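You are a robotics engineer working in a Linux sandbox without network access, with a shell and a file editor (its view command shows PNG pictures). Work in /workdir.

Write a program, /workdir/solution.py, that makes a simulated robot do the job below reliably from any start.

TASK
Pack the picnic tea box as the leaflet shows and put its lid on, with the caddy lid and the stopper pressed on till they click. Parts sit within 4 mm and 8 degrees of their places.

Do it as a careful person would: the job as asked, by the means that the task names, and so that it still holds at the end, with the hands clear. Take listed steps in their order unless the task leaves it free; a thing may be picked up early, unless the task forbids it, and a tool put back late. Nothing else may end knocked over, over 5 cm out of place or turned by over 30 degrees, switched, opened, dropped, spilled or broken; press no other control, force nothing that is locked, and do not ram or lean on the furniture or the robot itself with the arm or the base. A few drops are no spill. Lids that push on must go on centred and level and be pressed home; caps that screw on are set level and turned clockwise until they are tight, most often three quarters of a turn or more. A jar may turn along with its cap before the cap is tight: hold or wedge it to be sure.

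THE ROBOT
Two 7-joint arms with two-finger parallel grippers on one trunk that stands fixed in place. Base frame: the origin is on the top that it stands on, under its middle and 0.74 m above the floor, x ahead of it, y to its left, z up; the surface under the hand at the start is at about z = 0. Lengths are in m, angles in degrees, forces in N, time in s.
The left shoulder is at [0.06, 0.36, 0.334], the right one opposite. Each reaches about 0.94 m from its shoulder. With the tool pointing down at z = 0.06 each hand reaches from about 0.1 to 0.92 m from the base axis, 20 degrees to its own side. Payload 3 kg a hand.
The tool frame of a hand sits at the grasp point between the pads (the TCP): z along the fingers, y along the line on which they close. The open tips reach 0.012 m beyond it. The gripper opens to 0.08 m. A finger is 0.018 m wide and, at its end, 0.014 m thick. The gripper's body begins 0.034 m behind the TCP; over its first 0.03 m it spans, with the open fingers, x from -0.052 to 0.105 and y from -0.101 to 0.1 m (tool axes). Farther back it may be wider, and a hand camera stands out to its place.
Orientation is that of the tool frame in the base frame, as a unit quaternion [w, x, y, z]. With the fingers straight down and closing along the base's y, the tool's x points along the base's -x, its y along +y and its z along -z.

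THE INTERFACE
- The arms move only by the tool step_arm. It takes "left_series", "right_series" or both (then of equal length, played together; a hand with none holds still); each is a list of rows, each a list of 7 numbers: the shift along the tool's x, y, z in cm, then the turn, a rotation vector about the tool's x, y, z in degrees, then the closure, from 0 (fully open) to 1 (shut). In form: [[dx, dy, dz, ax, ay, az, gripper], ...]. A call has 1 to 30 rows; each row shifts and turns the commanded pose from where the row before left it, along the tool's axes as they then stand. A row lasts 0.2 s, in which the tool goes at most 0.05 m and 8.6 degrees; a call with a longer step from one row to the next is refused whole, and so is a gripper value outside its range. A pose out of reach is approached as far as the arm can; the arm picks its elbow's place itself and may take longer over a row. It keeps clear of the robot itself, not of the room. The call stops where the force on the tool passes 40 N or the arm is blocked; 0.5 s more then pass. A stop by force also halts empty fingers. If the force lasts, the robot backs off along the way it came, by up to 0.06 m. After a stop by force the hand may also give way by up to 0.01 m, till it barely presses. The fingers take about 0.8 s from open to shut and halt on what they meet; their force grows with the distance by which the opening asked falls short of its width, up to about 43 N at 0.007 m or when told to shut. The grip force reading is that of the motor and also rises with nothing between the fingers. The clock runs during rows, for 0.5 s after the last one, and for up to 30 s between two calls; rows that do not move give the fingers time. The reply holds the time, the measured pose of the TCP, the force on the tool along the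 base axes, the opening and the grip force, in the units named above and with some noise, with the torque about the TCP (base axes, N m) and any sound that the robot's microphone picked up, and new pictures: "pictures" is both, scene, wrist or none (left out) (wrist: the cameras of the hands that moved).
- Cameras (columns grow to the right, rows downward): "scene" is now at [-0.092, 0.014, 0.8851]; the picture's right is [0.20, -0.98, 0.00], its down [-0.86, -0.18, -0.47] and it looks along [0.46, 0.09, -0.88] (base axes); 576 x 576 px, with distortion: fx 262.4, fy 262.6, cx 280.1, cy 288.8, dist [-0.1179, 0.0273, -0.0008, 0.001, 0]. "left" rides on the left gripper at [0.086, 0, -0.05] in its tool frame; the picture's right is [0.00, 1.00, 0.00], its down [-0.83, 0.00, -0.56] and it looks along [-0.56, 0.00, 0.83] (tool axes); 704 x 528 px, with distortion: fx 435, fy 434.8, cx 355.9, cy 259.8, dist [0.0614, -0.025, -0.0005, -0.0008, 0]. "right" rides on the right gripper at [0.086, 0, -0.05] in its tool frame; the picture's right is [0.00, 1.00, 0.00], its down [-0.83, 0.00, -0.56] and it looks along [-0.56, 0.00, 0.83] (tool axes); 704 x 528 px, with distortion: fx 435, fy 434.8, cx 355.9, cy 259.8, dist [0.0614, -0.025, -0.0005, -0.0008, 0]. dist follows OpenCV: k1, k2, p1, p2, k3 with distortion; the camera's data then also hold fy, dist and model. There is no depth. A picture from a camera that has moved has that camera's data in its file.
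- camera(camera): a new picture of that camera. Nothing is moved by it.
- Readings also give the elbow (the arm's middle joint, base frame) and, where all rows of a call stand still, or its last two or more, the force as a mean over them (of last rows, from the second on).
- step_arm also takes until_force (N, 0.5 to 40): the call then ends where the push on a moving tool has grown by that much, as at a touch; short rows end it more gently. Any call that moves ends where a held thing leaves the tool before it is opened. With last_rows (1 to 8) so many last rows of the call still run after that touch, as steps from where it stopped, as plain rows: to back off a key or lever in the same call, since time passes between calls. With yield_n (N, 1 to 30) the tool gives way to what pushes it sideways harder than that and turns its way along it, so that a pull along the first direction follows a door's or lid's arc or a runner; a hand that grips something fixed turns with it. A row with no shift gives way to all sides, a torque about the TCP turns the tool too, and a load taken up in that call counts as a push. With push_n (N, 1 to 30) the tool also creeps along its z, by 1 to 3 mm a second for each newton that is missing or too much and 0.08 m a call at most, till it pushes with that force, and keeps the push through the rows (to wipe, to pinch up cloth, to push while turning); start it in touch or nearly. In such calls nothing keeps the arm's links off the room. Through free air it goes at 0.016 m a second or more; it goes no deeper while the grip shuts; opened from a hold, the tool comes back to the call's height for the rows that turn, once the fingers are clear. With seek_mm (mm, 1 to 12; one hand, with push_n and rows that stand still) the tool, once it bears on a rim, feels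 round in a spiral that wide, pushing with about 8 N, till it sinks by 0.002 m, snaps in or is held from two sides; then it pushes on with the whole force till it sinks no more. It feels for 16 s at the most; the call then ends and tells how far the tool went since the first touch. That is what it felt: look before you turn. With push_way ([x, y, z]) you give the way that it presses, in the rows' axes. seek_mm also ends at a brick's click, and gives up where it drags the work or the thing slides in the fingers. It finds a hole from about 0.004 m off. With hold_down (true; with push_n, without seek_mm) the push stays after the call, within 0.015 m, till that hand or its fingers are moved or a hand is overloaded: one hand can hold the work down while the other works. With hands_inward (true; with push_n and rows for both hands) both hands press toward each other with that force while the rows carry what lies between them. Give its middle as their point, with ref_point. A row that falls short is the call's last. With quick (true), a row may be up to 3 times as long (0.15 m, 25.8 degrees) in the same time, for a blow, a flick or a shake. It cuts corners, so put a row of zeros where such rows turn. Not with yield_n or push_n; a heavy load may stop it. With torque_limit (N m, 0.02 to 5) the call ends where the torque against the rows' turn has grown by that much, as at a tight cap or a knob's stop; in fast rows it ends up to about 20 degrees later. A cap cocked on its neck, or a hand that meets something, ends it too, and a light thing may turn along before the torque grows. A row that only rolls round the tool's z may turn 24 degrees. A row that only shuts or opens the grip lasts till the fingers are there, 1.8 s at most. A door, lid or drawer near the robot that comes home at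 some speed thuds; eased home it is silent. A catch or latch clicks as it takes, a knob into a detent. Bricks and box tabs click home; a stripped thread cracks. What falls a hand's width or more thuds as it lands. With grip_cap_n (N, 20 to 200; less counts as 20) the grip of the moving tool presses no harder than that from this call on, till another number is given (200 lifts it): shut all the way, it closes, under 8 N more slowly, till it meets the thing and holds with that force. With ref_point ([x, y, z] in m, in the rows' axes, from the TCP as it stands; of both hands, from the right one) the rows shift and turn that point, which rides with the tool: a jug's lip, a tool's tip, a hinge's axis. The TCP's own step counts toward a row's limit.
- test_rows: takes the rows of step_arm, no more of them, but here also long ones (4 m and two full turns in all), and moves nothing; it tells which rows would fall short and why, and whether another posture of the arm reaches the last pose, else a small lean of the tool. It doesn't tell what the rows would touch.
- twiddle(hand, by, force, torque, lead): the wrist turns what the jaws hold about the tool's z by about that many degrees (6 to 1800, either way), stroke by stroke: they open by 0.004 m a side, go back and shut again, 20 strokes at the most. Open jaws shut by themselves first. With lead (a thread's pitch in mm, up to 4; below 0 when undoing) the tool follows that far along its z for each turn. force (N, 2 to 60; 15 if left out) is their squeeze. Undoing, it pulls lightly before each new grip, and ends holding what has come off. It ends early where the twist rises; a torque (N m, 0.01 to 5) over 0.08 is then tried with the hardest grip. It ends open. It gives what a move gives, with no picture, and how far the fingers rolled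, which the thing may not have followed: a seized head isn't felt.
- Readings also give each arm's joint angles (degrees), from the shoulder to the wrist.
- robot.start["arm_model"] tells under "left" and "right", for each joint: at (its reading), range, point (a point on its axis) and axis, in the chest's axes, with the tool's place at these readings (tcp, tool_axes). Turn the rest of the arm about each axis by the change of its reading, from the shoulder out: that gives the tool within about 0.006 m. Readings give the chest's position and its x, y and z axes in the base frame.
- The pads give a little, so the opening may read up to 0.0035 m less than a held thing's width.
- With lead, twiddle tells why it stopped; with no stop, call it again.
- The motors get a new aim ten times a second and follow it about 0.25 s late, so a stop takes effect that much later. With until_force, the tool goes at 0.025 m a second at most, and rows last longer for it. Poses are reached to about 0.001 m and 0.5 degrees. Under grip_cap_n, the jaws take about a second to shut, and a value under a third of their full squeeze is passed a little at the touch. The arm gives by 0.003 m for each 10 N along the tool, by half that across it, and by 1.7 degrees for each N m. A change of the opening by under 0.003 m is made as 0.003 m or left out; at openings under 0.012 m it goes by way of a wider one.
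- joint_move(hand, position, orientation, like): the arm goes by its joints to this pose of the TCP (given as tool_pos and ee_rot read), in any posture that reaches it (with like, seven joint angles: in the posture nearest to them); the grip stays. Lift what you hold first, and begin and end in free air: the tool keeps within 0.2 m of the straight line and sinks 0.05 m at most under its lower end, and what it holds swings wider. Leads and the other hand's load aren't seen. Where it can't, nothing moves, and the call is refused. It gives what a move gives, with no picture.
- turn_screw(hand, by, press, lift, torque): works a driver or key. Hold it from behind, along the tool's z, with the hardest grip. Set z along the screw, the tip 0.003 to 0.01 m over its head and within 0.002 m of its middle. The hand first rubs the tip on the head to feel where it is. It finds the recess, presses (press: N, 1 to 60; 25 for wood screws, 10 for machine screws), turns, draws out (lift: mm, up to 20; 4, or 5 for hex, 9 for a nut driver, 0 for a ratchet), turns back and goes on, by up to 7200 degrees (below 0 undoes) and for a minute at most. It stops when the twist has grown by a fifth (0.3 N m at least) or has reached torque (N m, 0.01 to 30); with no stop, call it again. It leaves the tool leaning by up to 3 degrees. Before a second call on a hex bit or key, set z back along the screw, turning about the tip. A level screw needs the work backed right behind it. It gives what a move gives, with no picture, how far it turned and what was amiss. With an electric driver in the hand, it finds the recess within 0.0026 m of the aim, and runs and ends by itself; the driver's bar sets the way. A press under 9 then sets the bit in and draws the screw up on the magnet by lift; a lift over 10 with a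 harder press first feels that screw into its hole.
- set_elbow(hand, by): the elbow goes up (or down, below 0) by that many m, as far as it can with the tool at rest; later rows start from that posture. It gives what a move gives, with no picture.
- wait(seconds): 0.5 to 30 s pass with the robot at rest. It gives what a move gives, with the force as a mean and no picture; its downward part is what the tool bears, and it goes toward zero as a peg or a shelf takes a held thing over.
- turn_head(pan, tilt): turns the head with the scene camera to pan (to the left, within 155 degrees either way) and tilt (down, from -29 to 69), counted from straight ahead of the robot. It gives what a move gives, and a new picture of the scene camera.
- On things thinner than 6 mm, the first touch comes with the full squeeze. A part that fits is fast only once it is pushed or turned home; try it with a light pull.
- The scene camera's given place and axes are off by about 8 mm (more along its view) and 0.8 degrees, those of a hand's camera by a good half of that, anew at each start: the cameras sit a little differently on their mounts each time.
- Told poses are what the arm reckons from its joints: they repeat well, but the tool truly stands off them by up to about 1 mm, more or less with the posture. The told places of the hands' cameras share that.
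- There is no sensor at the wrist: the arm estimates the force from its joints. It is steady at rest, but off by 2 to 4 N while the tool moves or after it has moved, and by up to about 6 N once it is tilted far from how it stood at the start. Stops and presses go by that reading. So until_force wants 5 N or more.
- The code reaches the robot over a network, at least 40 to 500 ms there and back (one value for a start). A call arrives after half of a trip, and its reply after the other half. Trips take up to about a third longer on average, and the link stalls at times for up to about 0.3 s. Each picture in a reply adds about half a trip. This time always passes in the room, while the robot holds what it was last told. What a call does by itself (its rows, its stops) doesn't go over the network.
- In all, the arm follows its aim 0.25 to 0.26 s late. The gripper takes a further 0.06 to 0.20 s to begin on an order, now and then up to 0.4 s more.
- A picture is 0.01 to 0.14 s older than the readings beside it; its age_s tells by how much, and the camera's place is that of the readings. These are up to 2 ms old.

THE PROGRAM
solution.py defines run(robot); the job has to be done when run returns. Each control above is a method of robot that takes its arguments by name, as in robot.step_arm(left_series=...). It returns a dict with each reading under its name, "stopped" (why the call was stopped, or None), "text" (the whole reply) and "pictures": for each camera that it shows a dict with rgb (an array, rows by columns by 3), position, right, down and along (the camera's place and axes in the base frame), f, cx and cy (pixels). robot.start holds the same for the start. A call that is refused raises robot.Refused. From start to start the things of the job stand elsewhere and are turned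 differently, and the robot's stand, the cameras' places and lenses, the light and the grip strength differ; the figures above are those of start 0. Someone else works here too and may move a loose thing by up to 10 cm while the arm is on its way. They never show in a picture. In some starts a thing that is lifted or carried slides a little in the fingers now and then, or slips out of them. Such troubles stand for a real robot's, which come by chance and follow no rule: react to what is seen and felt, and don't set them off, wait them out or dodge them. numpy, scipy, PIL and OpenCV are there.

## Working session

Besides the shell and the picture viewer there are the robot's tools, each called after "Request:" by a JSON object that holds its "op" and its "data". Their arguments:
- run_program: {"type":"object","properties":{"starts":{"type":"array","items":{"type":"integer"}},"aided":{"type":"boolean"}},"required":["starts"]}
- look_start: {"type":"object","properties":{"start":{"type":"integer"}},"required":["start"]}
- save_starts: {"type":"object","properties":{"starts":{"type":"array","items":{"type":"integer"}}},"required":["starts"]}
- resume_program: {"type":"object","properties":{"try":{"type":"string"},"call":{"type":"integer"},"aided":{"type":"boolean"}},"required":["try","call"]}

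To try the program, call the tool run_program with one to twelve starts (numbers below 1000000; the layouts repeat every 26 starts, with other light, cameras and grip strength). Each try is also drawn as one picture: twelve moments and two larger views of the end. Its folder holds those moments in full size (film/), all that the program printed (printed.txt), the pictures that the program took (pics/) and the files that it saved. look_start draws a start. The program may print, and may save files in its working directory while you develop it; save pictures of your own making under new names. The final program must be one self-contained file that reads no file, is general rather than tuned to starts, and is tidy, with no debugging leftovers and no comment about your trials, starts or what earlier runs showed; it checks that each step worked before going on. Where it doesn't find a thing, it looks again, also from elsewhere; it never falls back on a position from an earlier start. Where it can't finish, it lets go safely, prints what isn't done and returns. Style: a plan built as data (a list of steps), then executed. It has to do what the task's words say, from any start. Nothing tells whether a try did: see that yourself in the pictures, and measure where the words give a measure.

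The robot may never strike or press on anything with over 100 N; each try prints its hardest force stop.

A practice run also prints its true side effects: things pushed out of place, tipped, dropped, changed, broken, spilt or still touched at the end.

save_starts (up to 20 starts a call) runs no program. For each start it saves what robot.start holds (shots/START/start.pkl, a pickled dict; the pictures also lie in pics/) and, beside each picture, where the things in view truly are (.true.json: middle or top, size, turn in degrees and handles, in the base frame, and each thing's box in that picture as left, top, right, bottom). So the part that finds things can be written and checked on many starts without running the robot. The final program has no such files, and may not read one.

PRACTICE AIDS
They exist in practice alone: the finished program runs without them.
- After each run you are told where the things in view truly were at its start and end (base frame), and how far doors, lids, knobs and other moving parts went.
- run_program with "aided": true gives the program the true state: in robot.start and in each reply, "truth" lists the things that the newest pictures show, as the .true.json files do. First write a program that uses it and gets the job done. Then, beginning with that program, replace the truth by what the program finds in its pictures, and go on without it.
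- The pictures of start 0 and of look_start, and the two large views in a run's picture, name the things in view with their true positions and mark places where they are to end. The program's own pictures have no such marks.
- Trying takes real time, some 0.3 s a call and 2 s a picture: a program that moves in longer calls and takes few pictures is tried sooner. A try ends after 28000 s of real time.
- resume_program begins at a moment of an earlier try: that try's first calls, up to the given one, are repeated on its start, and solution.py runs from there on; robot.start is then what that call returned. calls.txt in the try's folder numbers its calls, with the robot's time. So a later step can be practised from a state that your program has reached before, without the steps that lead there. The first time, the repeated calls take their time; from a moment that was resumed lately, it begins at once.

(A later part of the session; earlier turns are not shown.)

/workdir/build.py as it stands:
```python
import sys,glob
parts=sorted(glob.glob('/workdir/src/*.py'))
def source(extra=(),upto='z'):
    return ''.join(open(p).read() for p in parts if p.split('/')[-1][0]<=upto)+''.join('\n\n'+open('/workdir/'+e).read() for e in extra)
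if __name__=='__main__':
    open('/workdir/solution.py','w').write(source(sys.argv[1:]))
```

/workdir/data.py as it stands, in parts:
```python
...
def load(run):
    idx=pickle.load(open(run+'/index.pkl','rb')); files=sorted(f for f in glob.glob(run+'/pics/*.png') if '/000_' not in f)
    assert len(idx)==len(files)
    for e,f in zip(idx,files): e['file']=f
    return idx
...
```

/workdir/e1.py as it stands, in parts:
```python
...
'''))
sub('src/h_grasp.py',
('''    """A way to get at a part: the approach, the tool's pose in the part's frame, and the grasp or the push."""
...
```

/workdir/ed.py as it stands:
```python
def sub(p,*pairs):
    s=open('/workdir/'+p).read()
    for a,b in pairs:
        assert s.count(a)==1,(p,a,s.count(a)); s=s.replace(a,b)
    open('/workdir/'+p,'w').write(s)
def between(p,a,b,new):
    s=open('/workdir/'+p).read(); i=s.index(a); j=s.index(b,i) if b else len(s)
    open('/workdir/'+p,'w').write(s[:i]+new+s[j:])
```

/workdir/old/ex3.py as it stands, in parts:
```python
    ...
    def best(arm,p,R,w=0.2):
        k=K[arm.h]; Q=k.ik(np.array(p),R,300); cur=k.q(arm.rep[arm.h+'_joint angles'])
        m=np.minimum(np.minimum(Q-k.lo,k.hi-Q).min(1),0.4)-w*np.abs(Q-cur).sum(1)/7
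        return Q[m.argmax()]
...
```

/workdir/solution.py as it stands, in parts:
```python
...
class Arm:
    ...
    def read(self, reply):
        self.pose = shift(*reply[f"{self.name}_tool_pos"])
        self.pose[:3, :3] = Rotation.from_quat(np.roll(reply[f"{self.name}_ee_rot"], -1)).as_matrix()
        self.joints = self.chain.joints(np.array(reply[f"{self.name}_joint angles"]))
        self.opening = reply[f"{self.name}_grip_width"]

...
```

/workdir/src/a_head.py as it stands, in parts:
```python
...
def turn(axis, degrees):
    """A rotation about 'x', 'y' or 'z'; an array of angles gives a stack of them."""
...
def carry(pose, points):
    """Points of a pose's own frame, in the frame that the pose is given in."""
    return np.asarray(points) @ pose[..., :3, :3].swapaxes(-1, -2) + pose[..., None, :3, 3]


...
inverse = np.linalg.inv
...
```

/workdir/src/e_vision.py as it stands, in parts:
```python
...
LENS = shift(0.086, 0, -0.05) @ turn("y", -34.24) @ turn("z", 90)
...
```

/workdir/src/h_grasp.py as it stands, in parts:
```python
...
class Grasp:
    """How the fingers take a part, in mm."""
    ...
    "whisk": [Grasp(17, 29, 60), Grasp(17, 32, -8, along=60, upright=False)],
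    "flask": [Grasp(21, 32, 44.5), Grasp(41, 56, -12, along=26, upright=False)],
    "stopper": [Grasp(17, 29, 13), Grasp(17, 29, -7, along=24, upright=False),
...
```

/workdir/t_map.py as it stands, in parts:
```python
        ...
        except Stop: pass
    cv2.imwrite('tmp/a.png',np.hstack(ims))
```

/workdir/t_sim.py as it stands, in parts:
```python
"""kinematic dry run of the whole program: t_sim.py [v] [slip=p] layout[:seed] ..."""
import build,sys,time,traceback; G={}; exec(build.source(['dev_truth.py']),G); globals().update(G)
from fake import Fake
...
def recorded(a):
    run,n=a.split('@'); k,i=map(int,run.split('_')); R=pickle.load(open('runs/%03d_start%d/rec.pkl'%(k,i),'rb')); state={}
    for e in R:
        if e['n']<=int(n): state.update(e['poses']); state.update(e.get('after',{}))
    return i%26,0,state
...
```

```bash
cd /workdir && cat > tmp/e.py <<'E'
from ed import *
sub('src/h_grasp.py',('"flask": [Grasp(21, 32, 44.5)','"flask": [Grasp(21, 32, 45.5)'))
E
PYTHONPATH=. python tmp/e.py && cat src/e_vision.py src/e_zfind.py
```

```text
# ---------------------------------------------------------------- seeing

PALETTE = np.array(list(COLOURS.values()), float)
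LENS = shift(0.086, 0, -0.05) @ turn("y", -34.24) @ turn("z", 90)
DARKNESS = 12.0


def finger_things(tool, opening):
    """The white plates at the fingers' tips, and the rest of the fingers."""
    sides = [turn("z", yaw) @ shift(0, opening / 2) for yaw in BOTH_WAYS]
    plates = [slab(18.2, 5, -5.4, 9.6, "plate", side @ shift(0, 11.7 * MM)) for side in sides]
    pads = [slab(18.2, 9.2, -5.4, 9.6, "pad", side @ shift(0, 4.6 * MM)) for side in sides]
    shanks = [slab(21, 12, -32, -1, "shank", side @ shift(0, 11.5 * MM, -5 * MM) @ turn("x", 36)) for side in sides]
    return [Thing("plates", *plates, pose=tool), Thing("fingers", *pads, *shanks, pose=tool)]


def cast(things, eye, rays):
    """What rays from an eye meet first: the multiple of each ray, the material and its shaded colour."""
    quads = np.vstack([carry(thing.pose, thing.quads) for thing in things]) - eye
    materials = np.hstack([thing.materials for thing in things])
    normals = unit(np.cross(quads[:, 2] - quads[:, 0], quads[:, 3] - quads[:, 1]))
    offsets = (normals * quads[:, 0]).sum(1)
    middle = unit(unit(rays).mean(0))
    cone = angle_between(rays, middle).max() + angle_between(quads, quads[:, :1]).max(1)
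    faces = np.flatnonzero((offsets < 0) & (angle_between(quads[:, 0], middle) <= cone))
    fences = np.cross(quads[faces], np.roll(quads[faces], -1, 1)).reshape(-1, 3)
    ray, face = np.nonzero((rays @ fences.T <= 1e-12).reshape(len(rays), -1, 4).all(2))
    face = faces[face]
    along = offsets[face] / (rays[ray] * normals[face]).sum(1)
    order = [k for k in np.argsort(-along) if along[k] > 0]
    depth, material, slope = np.full(len(rays), np.inf), np.zeros(len(rays), int), np.ones(len(rays))
    ray, face = ray[order], face[order]
    depth[ray], material[ray], slope[ray] = along[order], materials[face], normals[face, 2]
    return depth, material, PALETTE[material] * (0.6 + 0.4 * slope[:, None])


def sample(image, pixels):
    return cv2.remap(image, pixels.astype(np.float32), None, cv2.INTER_LINEAR, borderMode=cv2.BORDER_REPLICATE)


@dataclass
class Match:
    """Points on a thing's edges, and where a picture shows these edges."""
    points: np.ndarray
    pixels: np.ndarray
    normals: np.ndarray
    weights: np.ndarray
    found: np.ndarray


class Picture:
    """A picture of a hand's camera."""

    def __init__(self, shot, arm):
        self.shot, self.arm = shot, arm
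        self.rgb = cv2.GaussianBlur(shot["rgb"].astype(np.float32), (0, 0), 0.7)
        self.size = np.array(self.rgb.shape[1::-1])
        self.told = arm.pose @ LENS
        self.fingers = finger_things(arm.pose, arm.opening)
        soft = np.log(cv2.GaussianBlur(self.rgb, (0, 0), 1.5) + DARKNESS)
        self.slopes = np.dstack(np.gradient(soft, axis=(1, 0)))

    @property
    def eye(self):
        return (self.told @ self.arm.mount)[:3, 3]

    def project(self, points):
        x, y, depth = np.moveaxis(carry(inverse(self.told @ self.arm.mount), points), -1, 0)
        x, y = x / np.maximum(depth, MM), y / np.maximum(depth, MM)
        k1, k2, p1, p2, _ = self.shot["dist"]
        r2 = np.minimum(x * x + y * y, 1.3)
        grow = 1 + k1 * r2 + k2 * r2 * r2 + 2 * p1 * y + 2 * p2 * x
        return np.stack([self.shot["f"] * (x * grow + p2 * r2) + self.shot["cx"],
                         self.shot["fy"] * (y * grow + p1 * r2) + self.shot["cy"]], -1)

    def contains(self, pixels):
        return ((pixels > 5) & (pixels < self.size - 6)).all(-1)

    def colours(self, points):
        """The colours that show at a grid of points; the usual one where they are out of view."""
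        pixels = self.project(points)
        return np.where(self.contains(pixels)[..., None], sample(self.rgb, pixels), np.median(self.rgb, (0, 1)))

    def blockers(self, thing):
        """All else that is known to stand about."""
        return [other for other in self.arm.scene + self.fingers if other.known and other.name != thing.name]

    def edges(self, thing):
        """The edge points of a thing that should show, their normals and the change of colour across them."""
        points = carry(thing.pose, thing.points)
        rays, normals = points - self.eye, thing.normals[thing.sides] @ thing.pose[:3, :3].T
        facing = (normals * rays[:, None]).sum(-1) < 0
        creased = ((normals[:, 0] * normals[:, 1]).sum(1) < 0.6) | (np.ptp(thing.materials[thing.sides], axis=1) > 0)
        chosen = np.flatnonzero(((facing.sum(1) == 1) | facing.all(1) & creased) & self.contains(self.project(points)))
        if not len(chosen):
            return chosen, np.zeros((0, 2)), np.zeros((0, 3))
        rays = rays[chosen]
        reach = np.linalg.norm(rays, axis=1, keepdims=True)
        across = unit(np.cross(rays, thing.tangents[chosen] @ thing.pose[:3, :3].T)) * reach * 1.5 / self.shot["f"]
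        fan = np.vstack([rays, rays - across, rays + across])
        depth, material, colour = cast(self.blockers(thing) + [thing], self.eye, fan)
        contrast = np.diff(np.log(colour.reshape(3, -1, 3)[1:] + DARKNESS), axis=0)[0]
        shown = (depth[:len(rays)] > 1 - 1.5 * MM / reach[:, 0]) & (np.linalg.norm(contrast, axis=1) > 0.3)
        shown &= (material.reshape(3, -1) != MATERIALS.index("shank")).all(0)
        normals = unit(self.project(points[chosen] + across) - self.project(points[chosen]))
        return chosen[shown], normals[shown], contrast[shown]

    def match(self, thing, slide, reach):
        """Slides a thing's outline over the picture by up to `slide` pixels, then seeks each edge within `reach`."""
        chosen, normals, contrast = self.edges(thing)
        pixels = self.project(carry(thing.pose, thing.points[chosen]))
        tint = unit(contrast - 0.8 * contrast.mean(1, keepdims=True))  # Hue counts most: shadows have none.
        strength = (contrast * tint).sum(1)
        weights = np.minimum(strength, 1.2)
        if not len(chosen):
            return Match(thing.points[chosen], pixels, normals, weights, weights > 0)
        if slide:
            moves = np.array(list(product(np.arange(-slide, slide + 1, 2), repeat=2)))
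            column, row = np.moveaxis(np.clip(np.round(pixels + moves[:, None]), 0, self.size - 1).astype(int), -1, 0)
            answers = (self.slopes[row, column] * (normals[:, :, None] * tint[:, None]).reshape(-1, 6)).sum(-1)
            fits = np.clip(answers / strength, -0.05, 0.12) @ weights
            pixels = pixels + moves[(fits * (1 - 0.1 * np.linalg.norm(moves, axis=1) / slide)).argmax()]
        steps = np.arange(-reach - 3, reach + 3.1, 0.25)
        profiles = sample(self.rgb, pixels[:, None] + steps[:, None] * normals[:, None])
        profiles /= profiles.mean(1, keepdims=True) + DARKNESS
        answers = 4 * gaussian_filter1d((profiles * tint[:, None]).sum(-1), 3, axis=1, order=1)
        peaks = (answers > np.roll(answers, 1, 1)) & (answers >= np.roll(answers, -1, 1)) & (np.abs(steps) <= reach)
        answers = np.where(peaks, answers, 0)
        best = (answers * (1 - 0.4 * (steps / reach) ** 2)).argmax(1)
        found = answers[np.arange(len(best)), best] > 0.015 + 0.035 * strength
        return Match(thing.points[chosen], pixels + steps[best, None] * normals, normals, weights, found)

    def misses(self, thing, match):
        """By how many pixels the edges that were found lie beside those of the thing."""
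        return ((self.project(carry(thing.pose, match.points)) - match.pixels) * match.normals).sum(1)[match.found]


def spread(x=0.0, y=0.0, z=0.0, roll=0.0, pitch=0.0, yaw=0.0):
    """How far a pose may be off, from mm and degrees."""
    return np.r_[np.array([x, y, z]) * MM, np.radians([roll, pitch, yaw])]


def support(pictures, thing):
    """The share of a thing's edges that the pictures show where they should be, and the edges' amount."""
    matches = [picture.match(thing, 0, 2) for picture in pictures]
    amount = sum(match.weights.sum() for match in matches)
    return sum(match.weights[match.found].sum() for match in matches) / (amount + 3), amount


def fit(pictures, thing, leeway, slide=12, mount_leeway=spread()):
    """Moves a thing, and the camera on its mount, till its edges fit the pictures."""
    arm, frame = pictures[0].arm, shift(*thing.centre)
    pose, mount, scales = inverse(frame) @ thing.pose, arm.mount, np.r_[leeway, mount_leeway]
    scales[5] *= not thing.spins_freely
    free = np.flatnonzero(scales)
    sights = [(picture, thing) for picture in pictures]
    if mount_leeway.any():
        sights += [(picture, picture.fingers[0]) for picture in pictures]

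    def place(values):
        offsets = np.zeros(12)
        offsets[free] = values * scales[free]
        thing.pose, arm.mount = frame @ twist(offsets[:6]) @ pose, mount @ twist(offsets[6:])

    def errors(values, matches, softness):
        place(values)
        misses = np.hstack([picture.misses(shown, match) for (picture, shown), match in zip(sights, matches)])
        weights = np.hstack([match.weights[match.found] for match in matches])
        return np.r_[np.sign(misses) * np.sqrt(weights * np.log1p((misses / softness) ** 2)), values]

    values = np.zeros(len(free))
    for slide, reach, softness in ((slide, 7, 3.0), (0, 5, 1.5), (0, 3, 0.8)):
        matches = [picture.match(shown, slide, reach) for picture, shown in sights]
        values = least_squares(errors, values, args=(matches, softness), max_nfev=25).x
        place(values)
    return support(pictures, thing)


# ---------------------------------------------------------------- finding

TABLE_DEPTH, TABLE_LENGTH = 0.74, 1.3
ON_TABLE = spread(12, 12, 0, 0, 0, 12)
TINTS = np.array([[0.3, 0.3, 0.3], [1.0, -1.0, 0.0], [0.0, 1.0, -1.0]], np.float32)


def grid(low, high, step, height):
    x, y = np.meshgrid(np.arange(low[0], high[0], step), np.arange(low[1], high[1], step), indexing="ij")
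    return np.dstack([x, y, np.full(x.shape, height)])


def tints(rgb):
    """Brightness and hue, in a form that the strength and the colour of the light only add to."""
    return np.log(cv2.GaussianBlur(rgb.astype(np.float32), (0, 0), 0.7) + DARKNESS) @ TINTS.T


def sketch(things, eye, points):
    """The tints that things should show at a grid of points, and where the hand is in the way."""
    _, material, colour = cast(things, eye, points.reshape(-1, 3) - eye)
    hidden = material.reshape(points.shape[:2]) >= OF_THE_HAND
    return tints(colour.reshape(points.shape)), hidden


def emphasis(drawn):
    """Weights for the tints. Brightness, which shadows change too, counts only as far as it varies in a drawing."""
    brightness, *hues = drawn.reshape(-1, 3).var(0) + 1e-9
    return np.float32([min(np.sqrt(brightness / sum(hues)), 1), 1, 1])


def likeness(pictures, thing):
    """How well a thing accounts for what the pictures show around it and other things do not; 1 at best."""
    half = np.ptp(carry(thing.pose, thing.points), axis=0) @ [[0.6, 0], [0, 0.6], [0.3, 0.3]] + 0.005
    points = grid(thing.centre[:2] - half, thing.centre[:2] + half, np.sqrt(half.prod()) / 16, thing.centre[2])
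    products = np.eye(2)
    for picture in pictures:
        shown = picture.contains(picture.project(points))
        if shown.any():
            bare, hidden = sketch(picture.blockers(thing), picture.eye, points)
            drawn, _ = sketch(picture.blockers(thing) + [thing], picture.eye, points)
            changes = (np.array([drawn, tints(picture.colours(points))]) - bare)[:, shown & ~hidden]
            changes *= emphasis(drawn - bare)
            changes = (changes - changes.sum(1, keepdims=True) / (changes.shape[1] + 1)).reshape(2, -1)
            products += changes @ changes.T
    (drawn, shared), (_, seen) = products
    return max(shared, 0) / np.sqrt(drawn * seen) * np.sqrt(np.clip(shared / drawn, 0, 1))


def guesses(pictures, thing, tilts, area):
    """Poses at which some picture, drawn as a map, looks like the thing from above; the best come first."""
    step, margin = np.clip(thing.size / 40, 2.5 * MM, 5 * MM), thing.size / 2 + 0.025
    found, maps = [], {}
    for pose in thing.rests(tilts):
        half = step * np.ceil(np.abs(carry(pose, thing.points)[:, :2]).max(0) / step + 3)
        drawn, _ = sketch([thing.at(pose)], 20 * UP, grid(-half, half + step / 2, step, 0.0))
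        height, weights = round(0.85 * thing.heights(pose)[1], 2), emphasis(drawn)
        drawn *= weights
        for picture in pictures:
            if (picture, height) not in maps:
                low, high = np.clip([picture.eye[:2] - 0.45, picture.eye[:2] + 0.45], *area)
                points = grid(low - margin, high + margin, step, height)
                maps[picture, height] = points, tints(picture.colours(points))
            points, seen = maps[picture, height]
            seen = seen * weights
            gain = cv2.matchTemplate(seen, drawn, cv2.TM_CCOEFF) / ((drawn - drawn.mean((0, 1))) ** 2).sum()
            scores = cv2.matchTemplate(seen, drawn, cv2.TM_CCOEFF_NORMED) * np.sqrt(np.clip(gain, 0, 1))
            peaks = (scores == cv2.dilate(scores, np.ones((9, 9)))) & (scores > 0.15)
            found += [(scores[row, column], shift(*points[row, column, :2] + half) @ pose, picture)
                      for row, column in np.argwhere(peaks)]
    return [guess[1:] for guess in sorted(found, key=lambda guess: -guess[0])]


def weigh(pictures, twin, slide=12):
    """Fits a guess to the pictures. Gives how sure it is (2 at best), and its pose."""
    return fit(pictures, twin, ON_TABLE, slide)[0] + likeness(pictures, twin), twin.pose


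def find(pictures, thing, tilts, area):
    """Seeks a thing over an area of the table. Gives how sure the best find is, and its pose."""
    finds, tried = [(0.0, None)], []
    for pose, picture in guesses(pictures, thing, tilts, area):
        twin, corners = thing.at(pose), carry(pose, [thing.low, thing.high])
        ray = twin.centre - picture.eye
        hidden = cast(picture.blockers(thing), picture.eye, ray[None])[0] < 1.02
        if not hidden and all(np.linalg.norm(corners - other) > 0.25 * thing.size for other in tried):
            tried.append(corners)
            finds.append(weigh(pictures, twin, 2 * round(22 * thing.size / np.linalg.norm(ray))))
            if len(tried) == 14:
                break
    return max(finds, key=itemgetter(0))


def find_table(pictures):
    """Two corners of the area where things may stand. At both its ends, the red-brown table gives way to the floor."""
    def redness(y):
        nearest = min(pictures, key=lambda picture: abs(picture.eye[1] - y))
        return np.median(tints(nearest.colours(grid((0.15, y - 0.02), (0.45, y + 0.02), 0.005, 0.0)))[..., 1:])

    def contrast(ends):
        return sum(redness(end - outward) - redness(end + outward) for end, outward in zip(ends, (-0.02, 0.02)))

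    right, left = max(((y, y + TABLE_LENGTH) for y in np.arange(-0.95, -0.35, 0.01)), key=contrast)
    return np.array([[0.0, right + 0.03], [TABLE_DEPTH, left - 0.03]])


def find_leaflet(pictures, leaflet):
    """Like `find`, for the board that stands at the back of the table and faces the robot."""
    twins = [leaflet.at(shift(x, y) @ turn("z", -90)) for x in (0.55, 0.59) for y in np.arange(-0.6, 0.5, 0.04)]
    twin = max(twins, key=lambda twin: likeness(pictures, twin))
    return fit(pictures, twin, spread(30, 30, 0, 0, 0, 4), 24)[0] + likeness(pictures, twin), twin.pose
```

```bash
cd /workdir && python build.py && python -c "import ast;ast.parse(open('solution.py').read())" && wc -l solution.py && ls shots | tr '\n' ' ' && ls shots/0 shots/0/pics 2>/dev/null; ls notes* NOTES* 2>/dev/null; ls tmp | grep -i leaf
```

```text
1640 solution.py
0 1 10 11 12 13 14 15 16 17 18 19 2 20 21 22 23 24 25 3 4 5 6 7 8 9 shots/0:
pics
start.pkl

shots/0/pics:
000_left.json
000_left.png
000_left.true.json
000_right.json
000_right.png
000_right.true.json
000_scene.json
000_scene.png
000_scene.true.json
```

```bash
cd /workdir && cat > tmp/lf.py <<'E'
import build,sys,glob,pickle,cv2,numpy as np,os
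exec(build.source(['dev_truth.py']))
tiles=[]
for d in sorted(glob.glob('runs/02[23]_start*')):
    R=pickle.load(open(d+'/rec.pkl','rb')); best=None
    for e in R:
        if 'leaflet' not in e['poses']: continue
        P=e['poses']['leaflet']@turn('x',64)
        c=carry(P,[(-0.21,0.297,0),(0.21,0.297,0),(0.21,0,0),(-0.21,0,0)])
        cam=carry(inverse(e['tool']@LENS@e['mount']),c)
        if cam[:,2].min()<0.05: continue
        px=cam[:,:2]/cam[:,2:]*e['shot']['f']+[e['shot']['cx'],e['shot']['cy']]
        H=cv2.getPerspectiveTransform(px.astype('f'),np.float32([[0,0],[420,0],[420,297],[0,297]]))
        m=cv2.warpPerspective(np.ones((528,704),'f'),H,(420,297)).mean()
        sc=m**3*cv2.contourArea(px.astype('f'))
        if best is None or sc>best[0]: best=(sc,e,H)
    sc,e,H=best
    f=glob.glob(d+'/pics/%03d_%s.*'%(e['n'],e['hand'])); f=[x for x in f if not x.endswith('json')]
    if not f: print(d,e['n'],os.listdir(d+'/pics')[:4]); continue
    t=cv2.warpPerspective(cv2.imread(f[0]),H,(420,297)); cv2.putText(t,d[-2:],(5,20),0,0.6,(0,0,255),2); tiles.append(t)
tiles=tiles[:16]
while len(tiles)%4: tiles.append(tiles[0]*0)
cv2.imwrite('tmp/a.png',np.vstack([np.hstack(tiles[i:i+4]) for i in range(0,len(tiles),4)]))
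E
PYTHONPATH=. python tmp/lf.py
```

```text
Traceback (most recent call last):
  File "/workdir/tmp/lf.py", line 1, in <module>
    import build,sys,glob,pickle,cv2,numpy as np,os
ModuleNotFoundError: No module named 'cv2'
```

```bash
cd /workdir && echo $PYTHONPATH; PYTHONPATH=.:$PYTHONPATH python tmp/lf.py
```

```text
runs/022_start65 346 ['438_right.json', '104_right.json', '056_right.png', '394_right.json']
runs/022_start66 304 ['149_right.json', '190_left.json', '566_right.png', '170_right.json']
runs/022_start67 221 ['139_right.png', '077_left.png', '032_left.json', '014_right.json']
runs/022_start68 51 ['151_right.png', '093_right.json', '078_right.png', '014_right.json']
runs/022_start69 287 ['222_right.json', '162_left.png', '032_left.json', '180_left.json']
runs/022_start70 396 ['168_left.png', '093_right.json', '385_left.json', '032_left.json']
runs/022_start71 267 ['352_right.json', '295_right.json', '251_left.json', '241_left.json']
runs/022_start72 361 ['151_right.png', '233_left.json', '032_left.json', '014_right.json']
runs/022_start73 216 ['222_right.json', '151_right.png', '078_right.png', '442_left.png']
runs/022_start74 442 ['149_right.json', '139_right.png', '391_right.json', '352_right.json']
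runs/022_start76 305 ['178_left.png', '015_right.json', '407_left.json', '357_right.png']
runs/022_start77 667 ['753_left.json', '273_left.json', '391_right.json', '610_left.json']
runs/023_start68 51 ['321_left.json', '221_right.png', '507_left.png', '229_right.json']
runs/023_start70 340 ['233_left.json', '168_left.png', '032_left.json', '014_right.json']
runs/023_start78 364 ['321_left.json', '351_left.json', '014_right.json', '458_left.png']
runs/023_start79 214 ['178_left.png', '088_left.png', '168_left.png', '188_left.png']
```

```bash
cd /workdir && cat rv.py | head -20; sed -i "s|f=glob.glob(d+'/pics/%03d_%s.\*'%(e\['n'\],e\['hand'\])); f=\[x for x in f if not x.endswith('json')\]|f=sorted(glob.glob(d+'/pics/*.png'),key=lambda x:int(os.path.basename(x).split('_')[0])); f=[x for x in f if not os.path.basename(x).startswith('000')]; f=[f[[r['n'] for r in R].index(e['n'])]]|" tmp/lf.py && python tmp/lf.py
```

```text
"""rv.py RUN n[:thing,thing] ... -> tmp/a.png"""
from vis import *
def recs(run):
    run=run if '/' in run else glob.glob('/workdir/runs/%03d_start%s'%(int(run.split('_')[0]),run.split('_')[1]))[0]
    idx=pickle.load(open(run+'/rec.pkl','rb')); files=sorted(f for f in glob.glob(run+'/pics/*.png') if '/000_' not in f)
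    for e,f in zip(idx,files): e['file']=f
    return idx
def restore(e,after=True,W=[]):
    if not W: W.extend(world())
    things,arms=W
    for t in things.values(): t.riders=[]; t.move(e['poses'].get(t.name),t.name in e['poses'])
    if after:
        for n,p in e.get('after',{}).items(): things[n].move(p)
    arms[e['hand']].mount=e['mount']
    return things,pic(e,arms)
if __name__=='__main__':
    ims=[]; 
    for a in sys.argv[1:]:
        if '_' in a.split(':')[0]: R={e['n']:e for e in recs(a)}; continue
        n,*rest=a.split(':'); e=R[int(n)]; things,p=restore(e)
```

View /workdir/tmp/a.png

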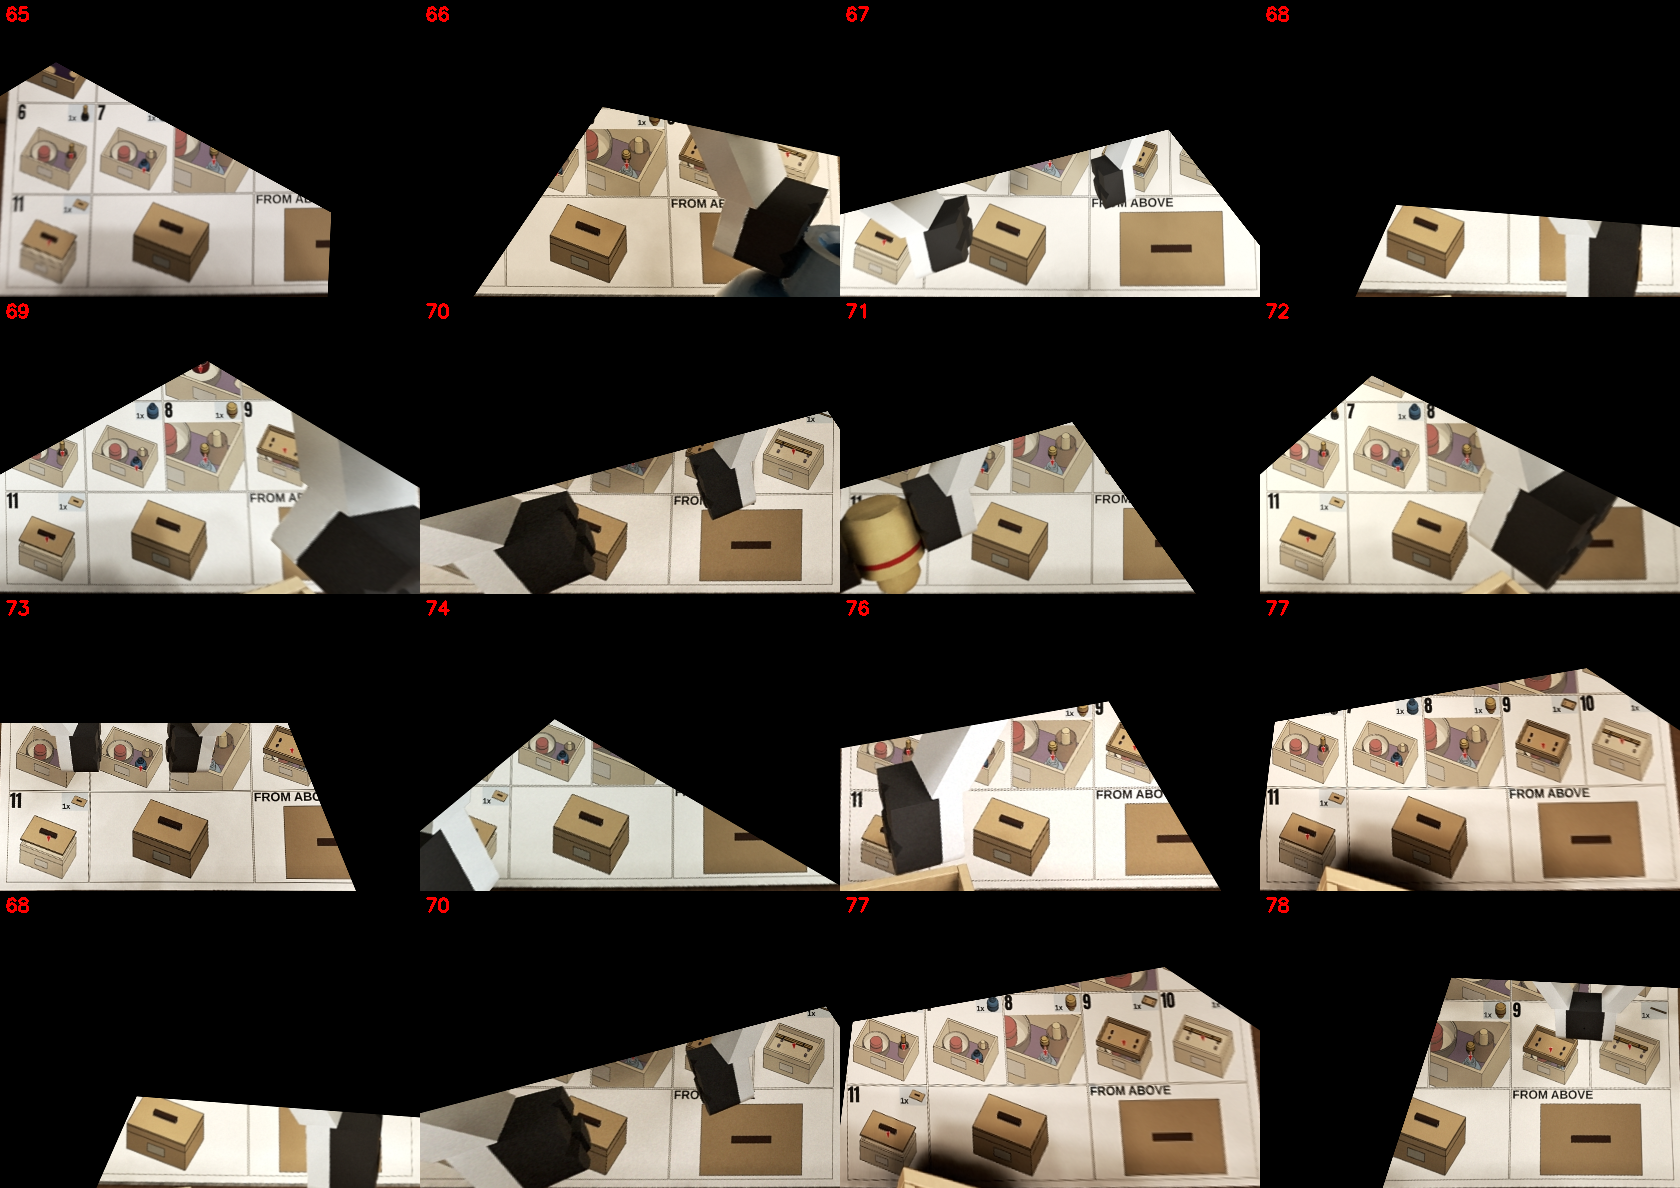

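```bash
cd /workdir && mkdir -p bak/v23 && cp src/*.py bak/v23/ && python build.py && grep -c "truth\|open(" solution.py; md5sum solution.py
```

```text
0
f5907bcba14d9206608d997ee4002aa8  solution.py
```

Request:
{"op": "run_program", "data": {"starts": [104,105,106,107,108,109,110,111,112,113,114,115]}}

```text
start 104: the program ran to its end; ended at 999 s after 435 calls; force stops 0; side effects: none; picture: runs/024_start104/film.png
truly, at the start (base frame, m): picnic tea box middle [0.32, 0.133, 0.046], turned 106.0 degrees; picnic tea bowl middle [0.306, -0.082, 0.029], turned 32.0 degrees; red tea caddy middle [0.179, -0.15, 0.022], turned 147.0 degrees; brown whisk tube middle [0.427, -0.174, 0.029], turned 147.0 degrees; picnic whisk middle [0.198, -0.02, 0.037], turned 169.0 degrees; blue sweet flask middle [0.166, -0.241, 0.028], turned -4.0 degrees; inner tea tray middle [0.558, 0.387, 0.019], turned 8.0 degrees; tea scoop case middle [0.497, -0.035, 0.008], turned 80.0 degrees; tea box lid middle [0.248, 0.424, 0.017], turned 60.0 degrees; red caddy lid middle [0.546, -0.277, 0.009], turned -68.0 degrees; straw stopper middle [0.238, -0.358, 0.009], turned -152.0 degrees; tea box leaflet middle [0.65, 0.059, 0.133], turned -90.0 degrees
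truly, at the end (base frame, m): picnic tea box middle [0.32, 0.133, 0.046], turned 105.0 degrees; inner tea tray middle [0.319, 0.133, 0.105], turned -75.0 degrees; tea box lid middle [0.318, 0.134, 0.135], turned -75.0 degrees
the tray slipped out of the fingers

start 105: the program ran to its end; ended at 704 s after 350 calls; force stops 0; side effects: none; picture: runs/024_start105/film.png
truly, at the start (base frame, m): picnic tea box middle [0.365, -0.058, 0.046], turned -95.0 degrees; picnic tea bowl middle [0.197, -0.183, 0.029], turned -77.0 degrees; red tea caddy middle [0.29, -0.611, 0.022], turned 149.0 degrees; brown whisk tube middle [0.344, -0.345, 0.029], turned 96.0 degrees; picnic whisk middle [0.485, -0.031, 0.037], turned 177.0 degrees; blue sweet flask middle [0.34, -0.266, 0.028], turned 137.0 degrees; inner tea tray middle [0.417, 0.194, 0.019], turned 35.0 degrees; tea scoop case middle [0.513, -0.441, 0.008], turned -77.0 degrees; tea box lid middle [0.13, 0.177, 0.017], turned 24.0 degrees; red caddy lid middle [0.356, -0.431, 0.009], turned -2.0 degrees; straw stopper middle [0.526, -0.227, 0.009], turned -41.0 degrees; tea box leaflet middle [0.678, -0.177, 0.133], turned -92.0 degrees
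truly, at the end (base frame, m): picnic tea box middle [0.363, -0.059, 0.046], turned -96.0 degrees; inner tea tray middle [0.362, -0.058, 0.105], turned 84.0 degrees; tea box lid middle [0.363, -0.057, 0.135], turned -97.0 degrees

start 106: the program ran to its end; ended at 976 s after 447 calls; force stops 0; side effects: none; picture: runs/024_start106/film.png
truly, at the start (base frame, m): picnic tea box middle [0.349, 0.092, 0.046], turned -89.0 degrees; picnic tea bowl middle [0.08, 0.14, 0.029], turned 176.0 degrees; red tea caddy middle [0.474, -0.209, 0.022], turned 102.0 degrees; brown whisk tube middle [0.219, 0.151, 0.029], turned 122.0 degrees; picnic whisk middle [0.525, -0.124, 0.037], turned 94.0 degrees; blue sweet flask middle [0.225, -0.061, 0.028], turned 171.0 degrees; inner tea tray middle [0.595, 0.482, 0.019], turned 26.0 degrees; tea scoop case middle [0.386, -0.119, 0.008], turned 108.0 degrees; tea box lid middle [0.261, 0.388, 0.017], turned -8.0 degrees; red caddy lid middle [0.336, -0.319, 0.009], turned 10.0 degrees; straw stopper middle [0.496, 0.086, 0.009], turned -156.0 degrees; tea box leaflet middle [0.639, 0.121, 0.133], turned -91.0 degrees
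truly, at the end (base frame, m): picnic tea box middle [0.345, 0.091, 0.046], turned -89.0 degrees; inner tea tray middle [0.344, 0.091, 0.105], turned -89.0 degrees; tea box lid middle [0.344, 0.091, 0.135], turned -89.0 degrees
the left hand fell short
the tube is not where it was
the stopper is not where it was

start 107: the program ran to its end; ended at 897 s after 426 calls; force stops 0; side effects: none; picture: runs/024_start107/film.png
truly, at the start (base frame, m): picnic tea box middle [0.228, -0.071, 0.046], turned 171.0 degrees; picnic tea bowl middle [0.42, -0.262, 0.029], turned -66.0 degrees; red tea caddy middle [0.481, -0.547, 0.022], turned 57.0 degrees; brown whisk tube middle [0.23, -0.282, 0.029], turned 53.0 degrees; picnic whisk middle [0.497, -0.049, 0.037], turned 173.0 degrees; blue sweet flask middle [0.232, -0.187, 0.028], turned 82.0 degrees; inner tea tray middle [0.531, 0.171, 0.019], turned 173.0 degrees; tea scoop case middle [0.256, -0.44, 0.008], turned 179.0 degrees; tea box lid middle [0.182, 0.207, 0.017], turned -170.0 degrees; straw stopper middle [0.504, -0.144, 0.009], turned -46.0 degrees; tea box leaflet middle [0.659, -0.161, 0.133], turned -89.0 degrees
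truly, at the end (base frame, m): picnic tea box middle [0.222, -0.068, 0.046], turned 170.0 degrees; inner tea tray middle [0.222, -0.067, 0.105], turned 170.0 degrees; tea scoop case middle [0.222, -0.067, 0.103], turned 170.0 degrees; tea box lid middle [0.221, -0.067, 0.135], turned 170.0 degrees
the caddy lid is not where it was
the lid slipped out of the fingers

start 108: the program ran to its end; ended at 696 s after 349 calls; force stops 0; side effects: none; picture: runs/024_start108/film.png
truly, at the start (base frame, m): picnic tea box middle [0.447, 0.101, 0.046], turned 65.0 degrees; picnic tea bowl middle [0.221, -0.055, 0.029], turned -19.0 degrees; red tea caddy middle [0.275, 0.118, 0.022], turned 117.0 degrees; brown whisk tube middle [0.092, -0.138, 0.029], turned -15.0 degrees; picnic whisk middle [0.269, -0.361, 0.037], turned 154.0 degrees; blue sweet flask middle [0.202, -0.249, 0.028], turned 174.0 degrees; inner tea tray middle [0.555, 0.438, 0.019], turned 81.0 degrees; tea scoop case middle [0.449, -0.166, 0.008], turned 93.0 degrees; tea box lid middle [0.256, 0.367, 0.017], turned -170.0 degrees; red caddy lid middle [0.308, -0.202, 0.009], turned 17.0 degrees; straw stopper middle [0.324, -0.058, 0.009], turned 4.0 degrees; tea box leaflet middle [0.689, 0.05, 0.133], turned -90.0 degrees
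truly, at the end (base frame, m): picnic tea box middle [0.448, 0.1, 0.046], turned 65.0 degrees; inner tea tray middle [0.448, 0.101, 0.105], turned -115.0 degrees; tea box lid middle [0.448, 0.101, 0.135], turned 64.0 degrees

start 109: the program ran to its end; ended at 795 s after 389 calls; force stops 1, the hardest at 40 N; side effects: none; picture: runs/024_start109/film.png
truly, at the start (base frame, m): picnic tea box middle [0.327, -0.163, 0.046], turned -1.0 degrees; picnic tea bowl middle [0.266, -0.325, 0.029], turned 67.0 degrees; red tea caddy middle [0.48, -0.365, 0.022], turned -16.0 degrees; brown whisk tube middle [0.505, -0.201, 0.029], turned 152.0 degrees; blue sweet flask middle [0.396, -0.381, 0.028], turned -61.0 degrees; inner tea tray middle [0.486, 0.05, 0.019], turned -104.0 degrees; tea scoop case middle [0.482, -0.496, 0.008], turned 100.0 degrees; tea box lid middle [0.208, 0.084, 0.017], turned 75.0 degrees; red caddy lid middle [0.279, -0.637, 0.009], turned -127.0 degrees; straw stopper middle [0.39, -0.664, 0.009], turned -159.0 degrees; tea box leaflet middle [0.669, -0.301, 0.133], turned -90.0 degrees
truly, at the end (base frame, m): picnic tea box middle [0.327, -0.163, 0.046], turned -1.0 degrees; inner tea tray middle [0.327, -0.163, 0.105], turned 179.0 degrees; tea scoop case middle [0.327, -0.162, 0.103], turned 180.0 degrees; tea box lid middle [0.326, -0.163, 0.135], turned -1.0 degrees

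start 110: the program ran to its end; ended at 673 s after 334 calls; force stops 0; side effects: none; picture: runs/024_start110/film.png
truly, at the start (base frame, m): picnic tea box middle [0.426, 0.109, 0.046], turned -74.0 degrees; picnic tea bowl middle [0.311, -0.096, 0.029], turned 11.0 degrees; red tea caddy middle [0.334, -0.387, 0.022], turned -88.0 degrees; brown whisk tube middle [0.417, -0.209, 0.029], turned -110.0 degrees; picnic whisk middle [0.327, -0.215, 0.037], turned 110.0 degrees; blue sweet flask middle [0.271, 0.022, 0.028], turned 40.0 degrees; inner tea tray middle [0.446, 0.381, 0.019], turned -109.0 degrees; tea scoop case middle [0.482, -0.077, 0.008], turned -177.0 degrees; tea box lid middle [0.237, 0.319, 0.017], turned -86.0 degrees; red caddy lid middle [0.166, -0.094, 0.009], turned 38.0 degrees; straw stopper middle [0.457, -0.295, 0.009], turned 8.0 degrees; tea box leaflet middle [0.689, 0.05, 0.133], turned -90.0 degrees
truly, at the end (base frame, m): picnic tea box middle [0.424, 0.11, 0.046], turned -74.0 degrees; inner tea tray middle [0.425, 0.11, 0.105], turned -74.0 degrees; tea box lid middle [0.425, 0.109, 0.135], turned -74.0 degrees

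start 111: the program ran to its end; ended at 818 s after 409 calls; force stops 0; side effects: none; picture: runs/024_start111/film.png
truly, at the start (base frame, m): picnic tea box middle [0.381, -0.231, 0.046], turned 14.0 degrees; picnic tea bowl middle [0.293, -0.428, 0.029], turned 1.0 degrees; red tea caddy middle [0.542, -0.517, 0.022], turned -112.0 degrees; brown whisk tube middle [0.168, -0.221, 0.029], turned -148.0 degrees; picnic whisk middle [0.492, -0.426, 0.037], turned -84.0 degrees; blue sweet flask middle [0.428, -0.473, 0.028], turned 56.0 degrees; inner tea tray middle [0.384, 0.141, 0.019], turned 95.0 degrees; tea box lid middle [0.186, 0.029, 0.017], turned 70.0 degrees; tea box leaflet middle [0.669, -0.236, 0.133], turned -92.0 degrees
truly, at the end (base frame, m): picnic tea box middle [0.382, -0.235, 0.046], turned 13.0 degrees; inner tea tray middle [0.382, -0.235, 0.105], turned 12.0 degrees; tea box lid middle [0.383, -0.235, 0.135], turned 12.0 degrees
no hand can get at the scoop case

start 112: the program ran to its end; ended at 837 s after 369 calls; force stops 0; side effects: none; picture: runs/024_start112/film.png
truly, at the start (base frame, m): picnic tea box middle [0.282, 0.209, 0.046], turned 101.0 degrees; picnic tea bowl middle [0.351, -0.054, 0.029], turned 108.0 degrees; red tea caddy middle [0.23, -0.303, 0.022], turned -132.0 degrees; brown whisk tube middle [0.489, 0.035, 0.029], turned -76.0 degrees; picnic whisk middle [0.251, 0.03, 0.037], turned 121.0 degrees; blue sweet flask middle [0.244, -0.127, 0.028], turned -167.0 degrees; inner tea tray middle [0.5, 0.501, 0.019], turned -60.0 degrees; tea scoop case middle [0.432, 0.277, 0.008], turned -82.0 degrees; tea box lid middle [0.255, 0.47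, 0.017], turned -111.0 degrees; red caddy lid middle [0.475, -0.126, 0.009], turned -157.0 degrees; straw stopper middle [0.344, -0.327, 0.009], turned -59.0 degrees; tea box leaflet middle [0.654, 0.125, 0.133], turned -91.0 degrees
truly, at the end (base frame, m): picnic tea box middle [0.283, 0.209, 0.046], turned 101.0 degrees; inner tea tray middle [0.282, 0.21, 0.105], turned -79.0 degrees; tea box lid middle [0.282, 0.211, 0.135], turned 101.0 degrees

start 113: the program ran to its end; ended at 779 s after 353 calls; force stops 0; side effects: none; picture: runs/024_start113/film.png
truly, at the start (base frame, m): picnic tea box middle [0.375, -0.066, 0.046], turned 175.0 degrees; picnic tea bowl middle [0.276, -0.239, 0.029], turned 16.0 degrees; red tea caddy middle [0.462, -0.195, 0.022], turned -67.0 degrees; brown whisk tube middle [0.532, -0.09, 0.029], turned 173.0 degrees; picnic whisk middle [0.288, -0.466, 0.037], turned -3.0 degrees; blue sweet flask middle [0.432, -0.454, 0.028], turned 6.0 degrees; inner tea tray middle [0.514, 0.217, 0.019], turned 50.0 degrees; tea scoop case middle [0.536, -0.367, 0.008], turned 106.0 degrees; tea box lid middle [0.186, 0.179, 0.017], turned 159.0 degrees; red caddy lid middle [0.312, -0.355, 0.009], turned -73.0 degrees; straw stopper middle [0.407, -0.547, 0.009], turned -33.0 degrees; tea box leaflet middle [0.689, -0.15, 0.133], turned -90.0 degrees
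truly, at the end (base frame, m): picnic tea box middle [0.376, -0.066, 0.046], turned 175.0 degrees; picnic tea bowl middle [0.415, -0.071, 0.036], turned -114.0 degrees; red tea caddy middle [0.416, -0.07, 0.044], turned -57.0 degrees; brown whisk tube middle [0.316, -0.091, 0.036], turned 160.0 degrees; picnic whisk middle [0.317, -0.091, 0.048], turned 67.0 degrees; blue sweet flask middle [0.321, -0.031, 0.035], turned 136.0 degrees; inner tea tray middle [0.377, -0.066, 0.105], turned -6.0 degrees; tea scoop case middle [0.377, -0.066, 0.103], turned 175.0 degrees; tea box lid middle [0.376, -0.066, 0.135], turned 175.0 degrees; red caddy lid middle [0.416, -0.07, 0.066], turned -3.0 degrees
the stopper is not where it was

start 114: the program ran to its end; ended at 900 s after 406 calls; force stops 0; side effects: none; picture: runs/024_start114/film.png
truly, at the start (base frame, m): picnic tea box middle [0.42, -0.119, 0.046], turned 3.0 degrees; picnic tea bowl middle [0.343, -0.284, 0.029], turned -122.0 degrees; red tea caddy middle [0.486, -0.368, 0.022], turned 88.0 degrees; brown whisk tube middle [0.261, -0.158, 0.029], turned 144.0 degrees; picnic whisk middle [0.319, -0.429, 0.037], turned 109.0 degrees; blue sweet flask middle [0.187, -0.188, 0.028], turned -127.0 degrees; inner tea tray middle [0.56, 0.23, 0.019], turned -133.0 degrees; tea scoop case middle [0.413, -0.624, 0.008], turned -166.0 degrees; tea box lid middle [0.22, 0.101, 0.017], turned -133.0 degrees; red caddy lid middle [0.194, -0.322, 0.009], turned 160.0 degrees; straw stopper middle [0.494, -0.515, 0.009], turned 2.0 degrees; tea box leaflet middle [0.641, -0.194, 0.133], turned -90.0 degrees
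truly, at the end (base frame, m): picnic tea box middle [0.423, -0.124, 0.046], turned 3.0 degrees; picnic tea bowl middle [0.384, -0.126, 0.036], turned -102.0 degrees; red tea caddy middle [0.384, -0.125, 0.044], turned 150.0 degrees; brown whisk tube middle [0.479, -0.09, 0.036], turned -61.0 degrees; picnic whisk middle [0.478, -0.089, 0.048], turned 97.0 degrees; blue sweet flask middle [0.483, -0.151, 0.035], turned -124.0 degrees; inner tea tray middle [0.424, -0.123, 0.105], turned -177.0 degrees; tea scoop case middle [0.424, -0.123, 0.103], turned -177.0 degrees; tea box lid middle [0.425, -0.122, 0.135], turned -177.0 degrees; red caddy lid middle [0.384, -0.125, 0.066], turned 88.0 degrees; straw stopper middle [0.483, -0.151, 0.067], turned -28.0 degrees
the stopper is not where it was

start 115: the program ran to its end; ended at 846 s after 392 calls; force stops 0; side effects: none; picture: runs/024_start115/film.png
truly, at the start (base frame, m): picnic tea box middle [0.361, -0.127, 0.046], turned -105.0 degrees; picnic tea bowl middle [0.195, -0.166, 0.029], turned 91.0 degrees; red tea caddy middle [0.371, -0.347, 0.022], turned -144.0 degrees; brown whisk tube middle [0.501, 0.018, 0.029], turned -17.0 degrees; blue sweet flask middle [0.364, -0.619, 0.028], turned -154.0 degrees; inner tea tray middle [0.521, 0.217, 0.019], turned 96.0 degrees; tea scoop case middle [0.268, -0.343, 0.008], turned 85.0 degrees; tea box lid middle [0.21, 0.174, 0.017], turned -148.0 degrees; red caddy lid middle [0.532, -0.467, 0.009], turned 158.0 degrees; straw stopper middle [0.284, -0.538, 0.009], turned -143.0 degrees; tea box leaflet middle [0.689, -0.15, 0.133], turned -90.0 degrees
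truly, at the end (base frame, m): picnic tea box middle [0.359, -0.127, 0.046], turned -105.0 degrees; inner tea tray middle [0.36, -0.126, 0.105], turned 75.0 degrees; tea scoop case middle [0.359, -0.126, 0.103], turned -105.0 degrees; tea box lid middle [0.359, -0.125, 0.135], turned -105.0 degrees
the caddy is not where it was
```

```bash
cd /workdir && md5sum solution.py && ls runs/024_start109 runs/024_start109/film && ls runs/024_start109/pics | tail -12 && head -c 1500 runs/024_start109/calls.txt && grep -c . runs/024_start109/calls.txt && grep -n -i "snap\|click\|heard\|thud\|40 N" runs/024_start109/calls.txt | cut -c1-250 | head
```

```text
f5907bcba14d9206608d997ee4002aa8  solution.py
runs/024_start109:
calls.txt
film
film.png
pics
printed.txt
solution.py

runs/024_start109/film:
00_0s.png
01_23s.png
02_73s.png
03_104s.png
04_162s.png
05_207s.png
06_271s.png
07_338s.png
08_423s.png
09_524s.png
10_652s.png
11_795s.png
396_right.json
396_right.png
405_right.json
405_right.png
408_right.json
408_right.png
412_right.json
412_right.png
415_right.json
415_right.png
430_right.json
430_right.png
1 2.3 s step_arm
2 3.7 s step_arm
3 6.1 s joint_move
4 8.7 s joint_move
5 11.3 s joint_move
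6 14.1 s joint_move
7 15.8 s joint_move
8 16.9 s wait
9 17.0 s camera
10 19.2 s joint_move
11 20.3 s wait
12 20.4 s camera
13 23.1 s joint_move
14 25.4 s joint_move
15 28.0 s joint_move
16 31.0 s joint_move
17 33.3 s joint_move
18 36.1 s joint_move
19 37.2 s wait
20 37.4 s camera
21 39.4 s joint_move
22 40.5 s wait
23 40.6 s camera
24 67.6 s joint_move
25 68.8 s wait
26 68.8 s camera
27 71.8 s joint_move
28 72.9 s wait
29 73.1 s camera
30 79.5 s joint_move
31 80.6 s wait
32 80.7 s camera
33 89.6 s joint_move
34 91.9 s joint_move
35 94.3 s joint_move
36 97.3 s joint_move
37 100.3 s joint_move
38 103.8 s joint_move
39 106.2 s joint_move
40 109.6 s joint_move
41 110.7 s wait
42 110.8 s camera
43 116.2 s joint_move
44 117.2 s wait
45 117.4 s camera
46 118.7 s joint_move
47 119.8 s wait
48 119.8 s camera
49 152.5 s joint_move
50 155.1 s joint_move
51 157.6 s joint_move
52 162.1 s joint_move
53 164.6 s joint_move
54 167.6 s joint_move
55 170.1 s joint_move
56 172.4 s joint_move
57 173.8 s step_arm
58 175.0 s wait
59 175.1 s camera
60 177.1 s step_arm
61 178.2 s wait
62 178.3 s camera
63 180.6 s step_arm
64 181.6 s step_arm
65 183.1 s step_arm
66 185.3 s step_arm
67 188.2 s joint_move
68 189.3 s wait
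69 189.4 s camera
70 190.7 s step_arm
71 195.9 s step_arm
72 200.1 s step_arm
73 201.1 s step_arm
74 202.5 s step_arm
75 204.3 s step_arm
76 205.5 s joint_move
77 206.7 s wait
78 206.8 s camera
7389
```

```bash
cd /workdir && for d in runs/024_start*; do echo "$d: $(tr '\n' ';' < $d/printed.txt)"; done; f=$(ls runs/024_start109/pics/*.json | tail -1); echo $f; head -c 900 $f
```

```text
runs/024_start104: the tray slipped out of the fingers;
runs/024_start105: 
runs/024_start106: the left hand fell short;the tube is not where it was;the stopper is not where it was;
runs/024_start107: the caddy lid is not where it was;the lid slipped out of the fingers;
runs/024_start108: 
runs/024_start109: 
runs/024_start110: 
runs/024_start111: no hand can get at the scoop case;
runs/024_start112: 
runs/024_start113: the stopper is not where it was;
runs/024_start114: the stopper is not where it was;
runs/024_start115: the caddy is not where it was;
runs/024_start109/pics/430_right.json
{"position": [0.4656, -0.1625, 0.3952], "right": [0.0005, -1.0, 0.0006], "down": [-0.8824, -0.0002, 0.4705], "along": [-0.4705, -0.0008, -0.8824], "f": 435.0, "cx": 355.9, "cy": 259.8, "fy": 434.8, "dist": [0.0614, -0.025, -0.0005, -0.0008, 0], "model": "radial", "age_s": 0.032}
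```

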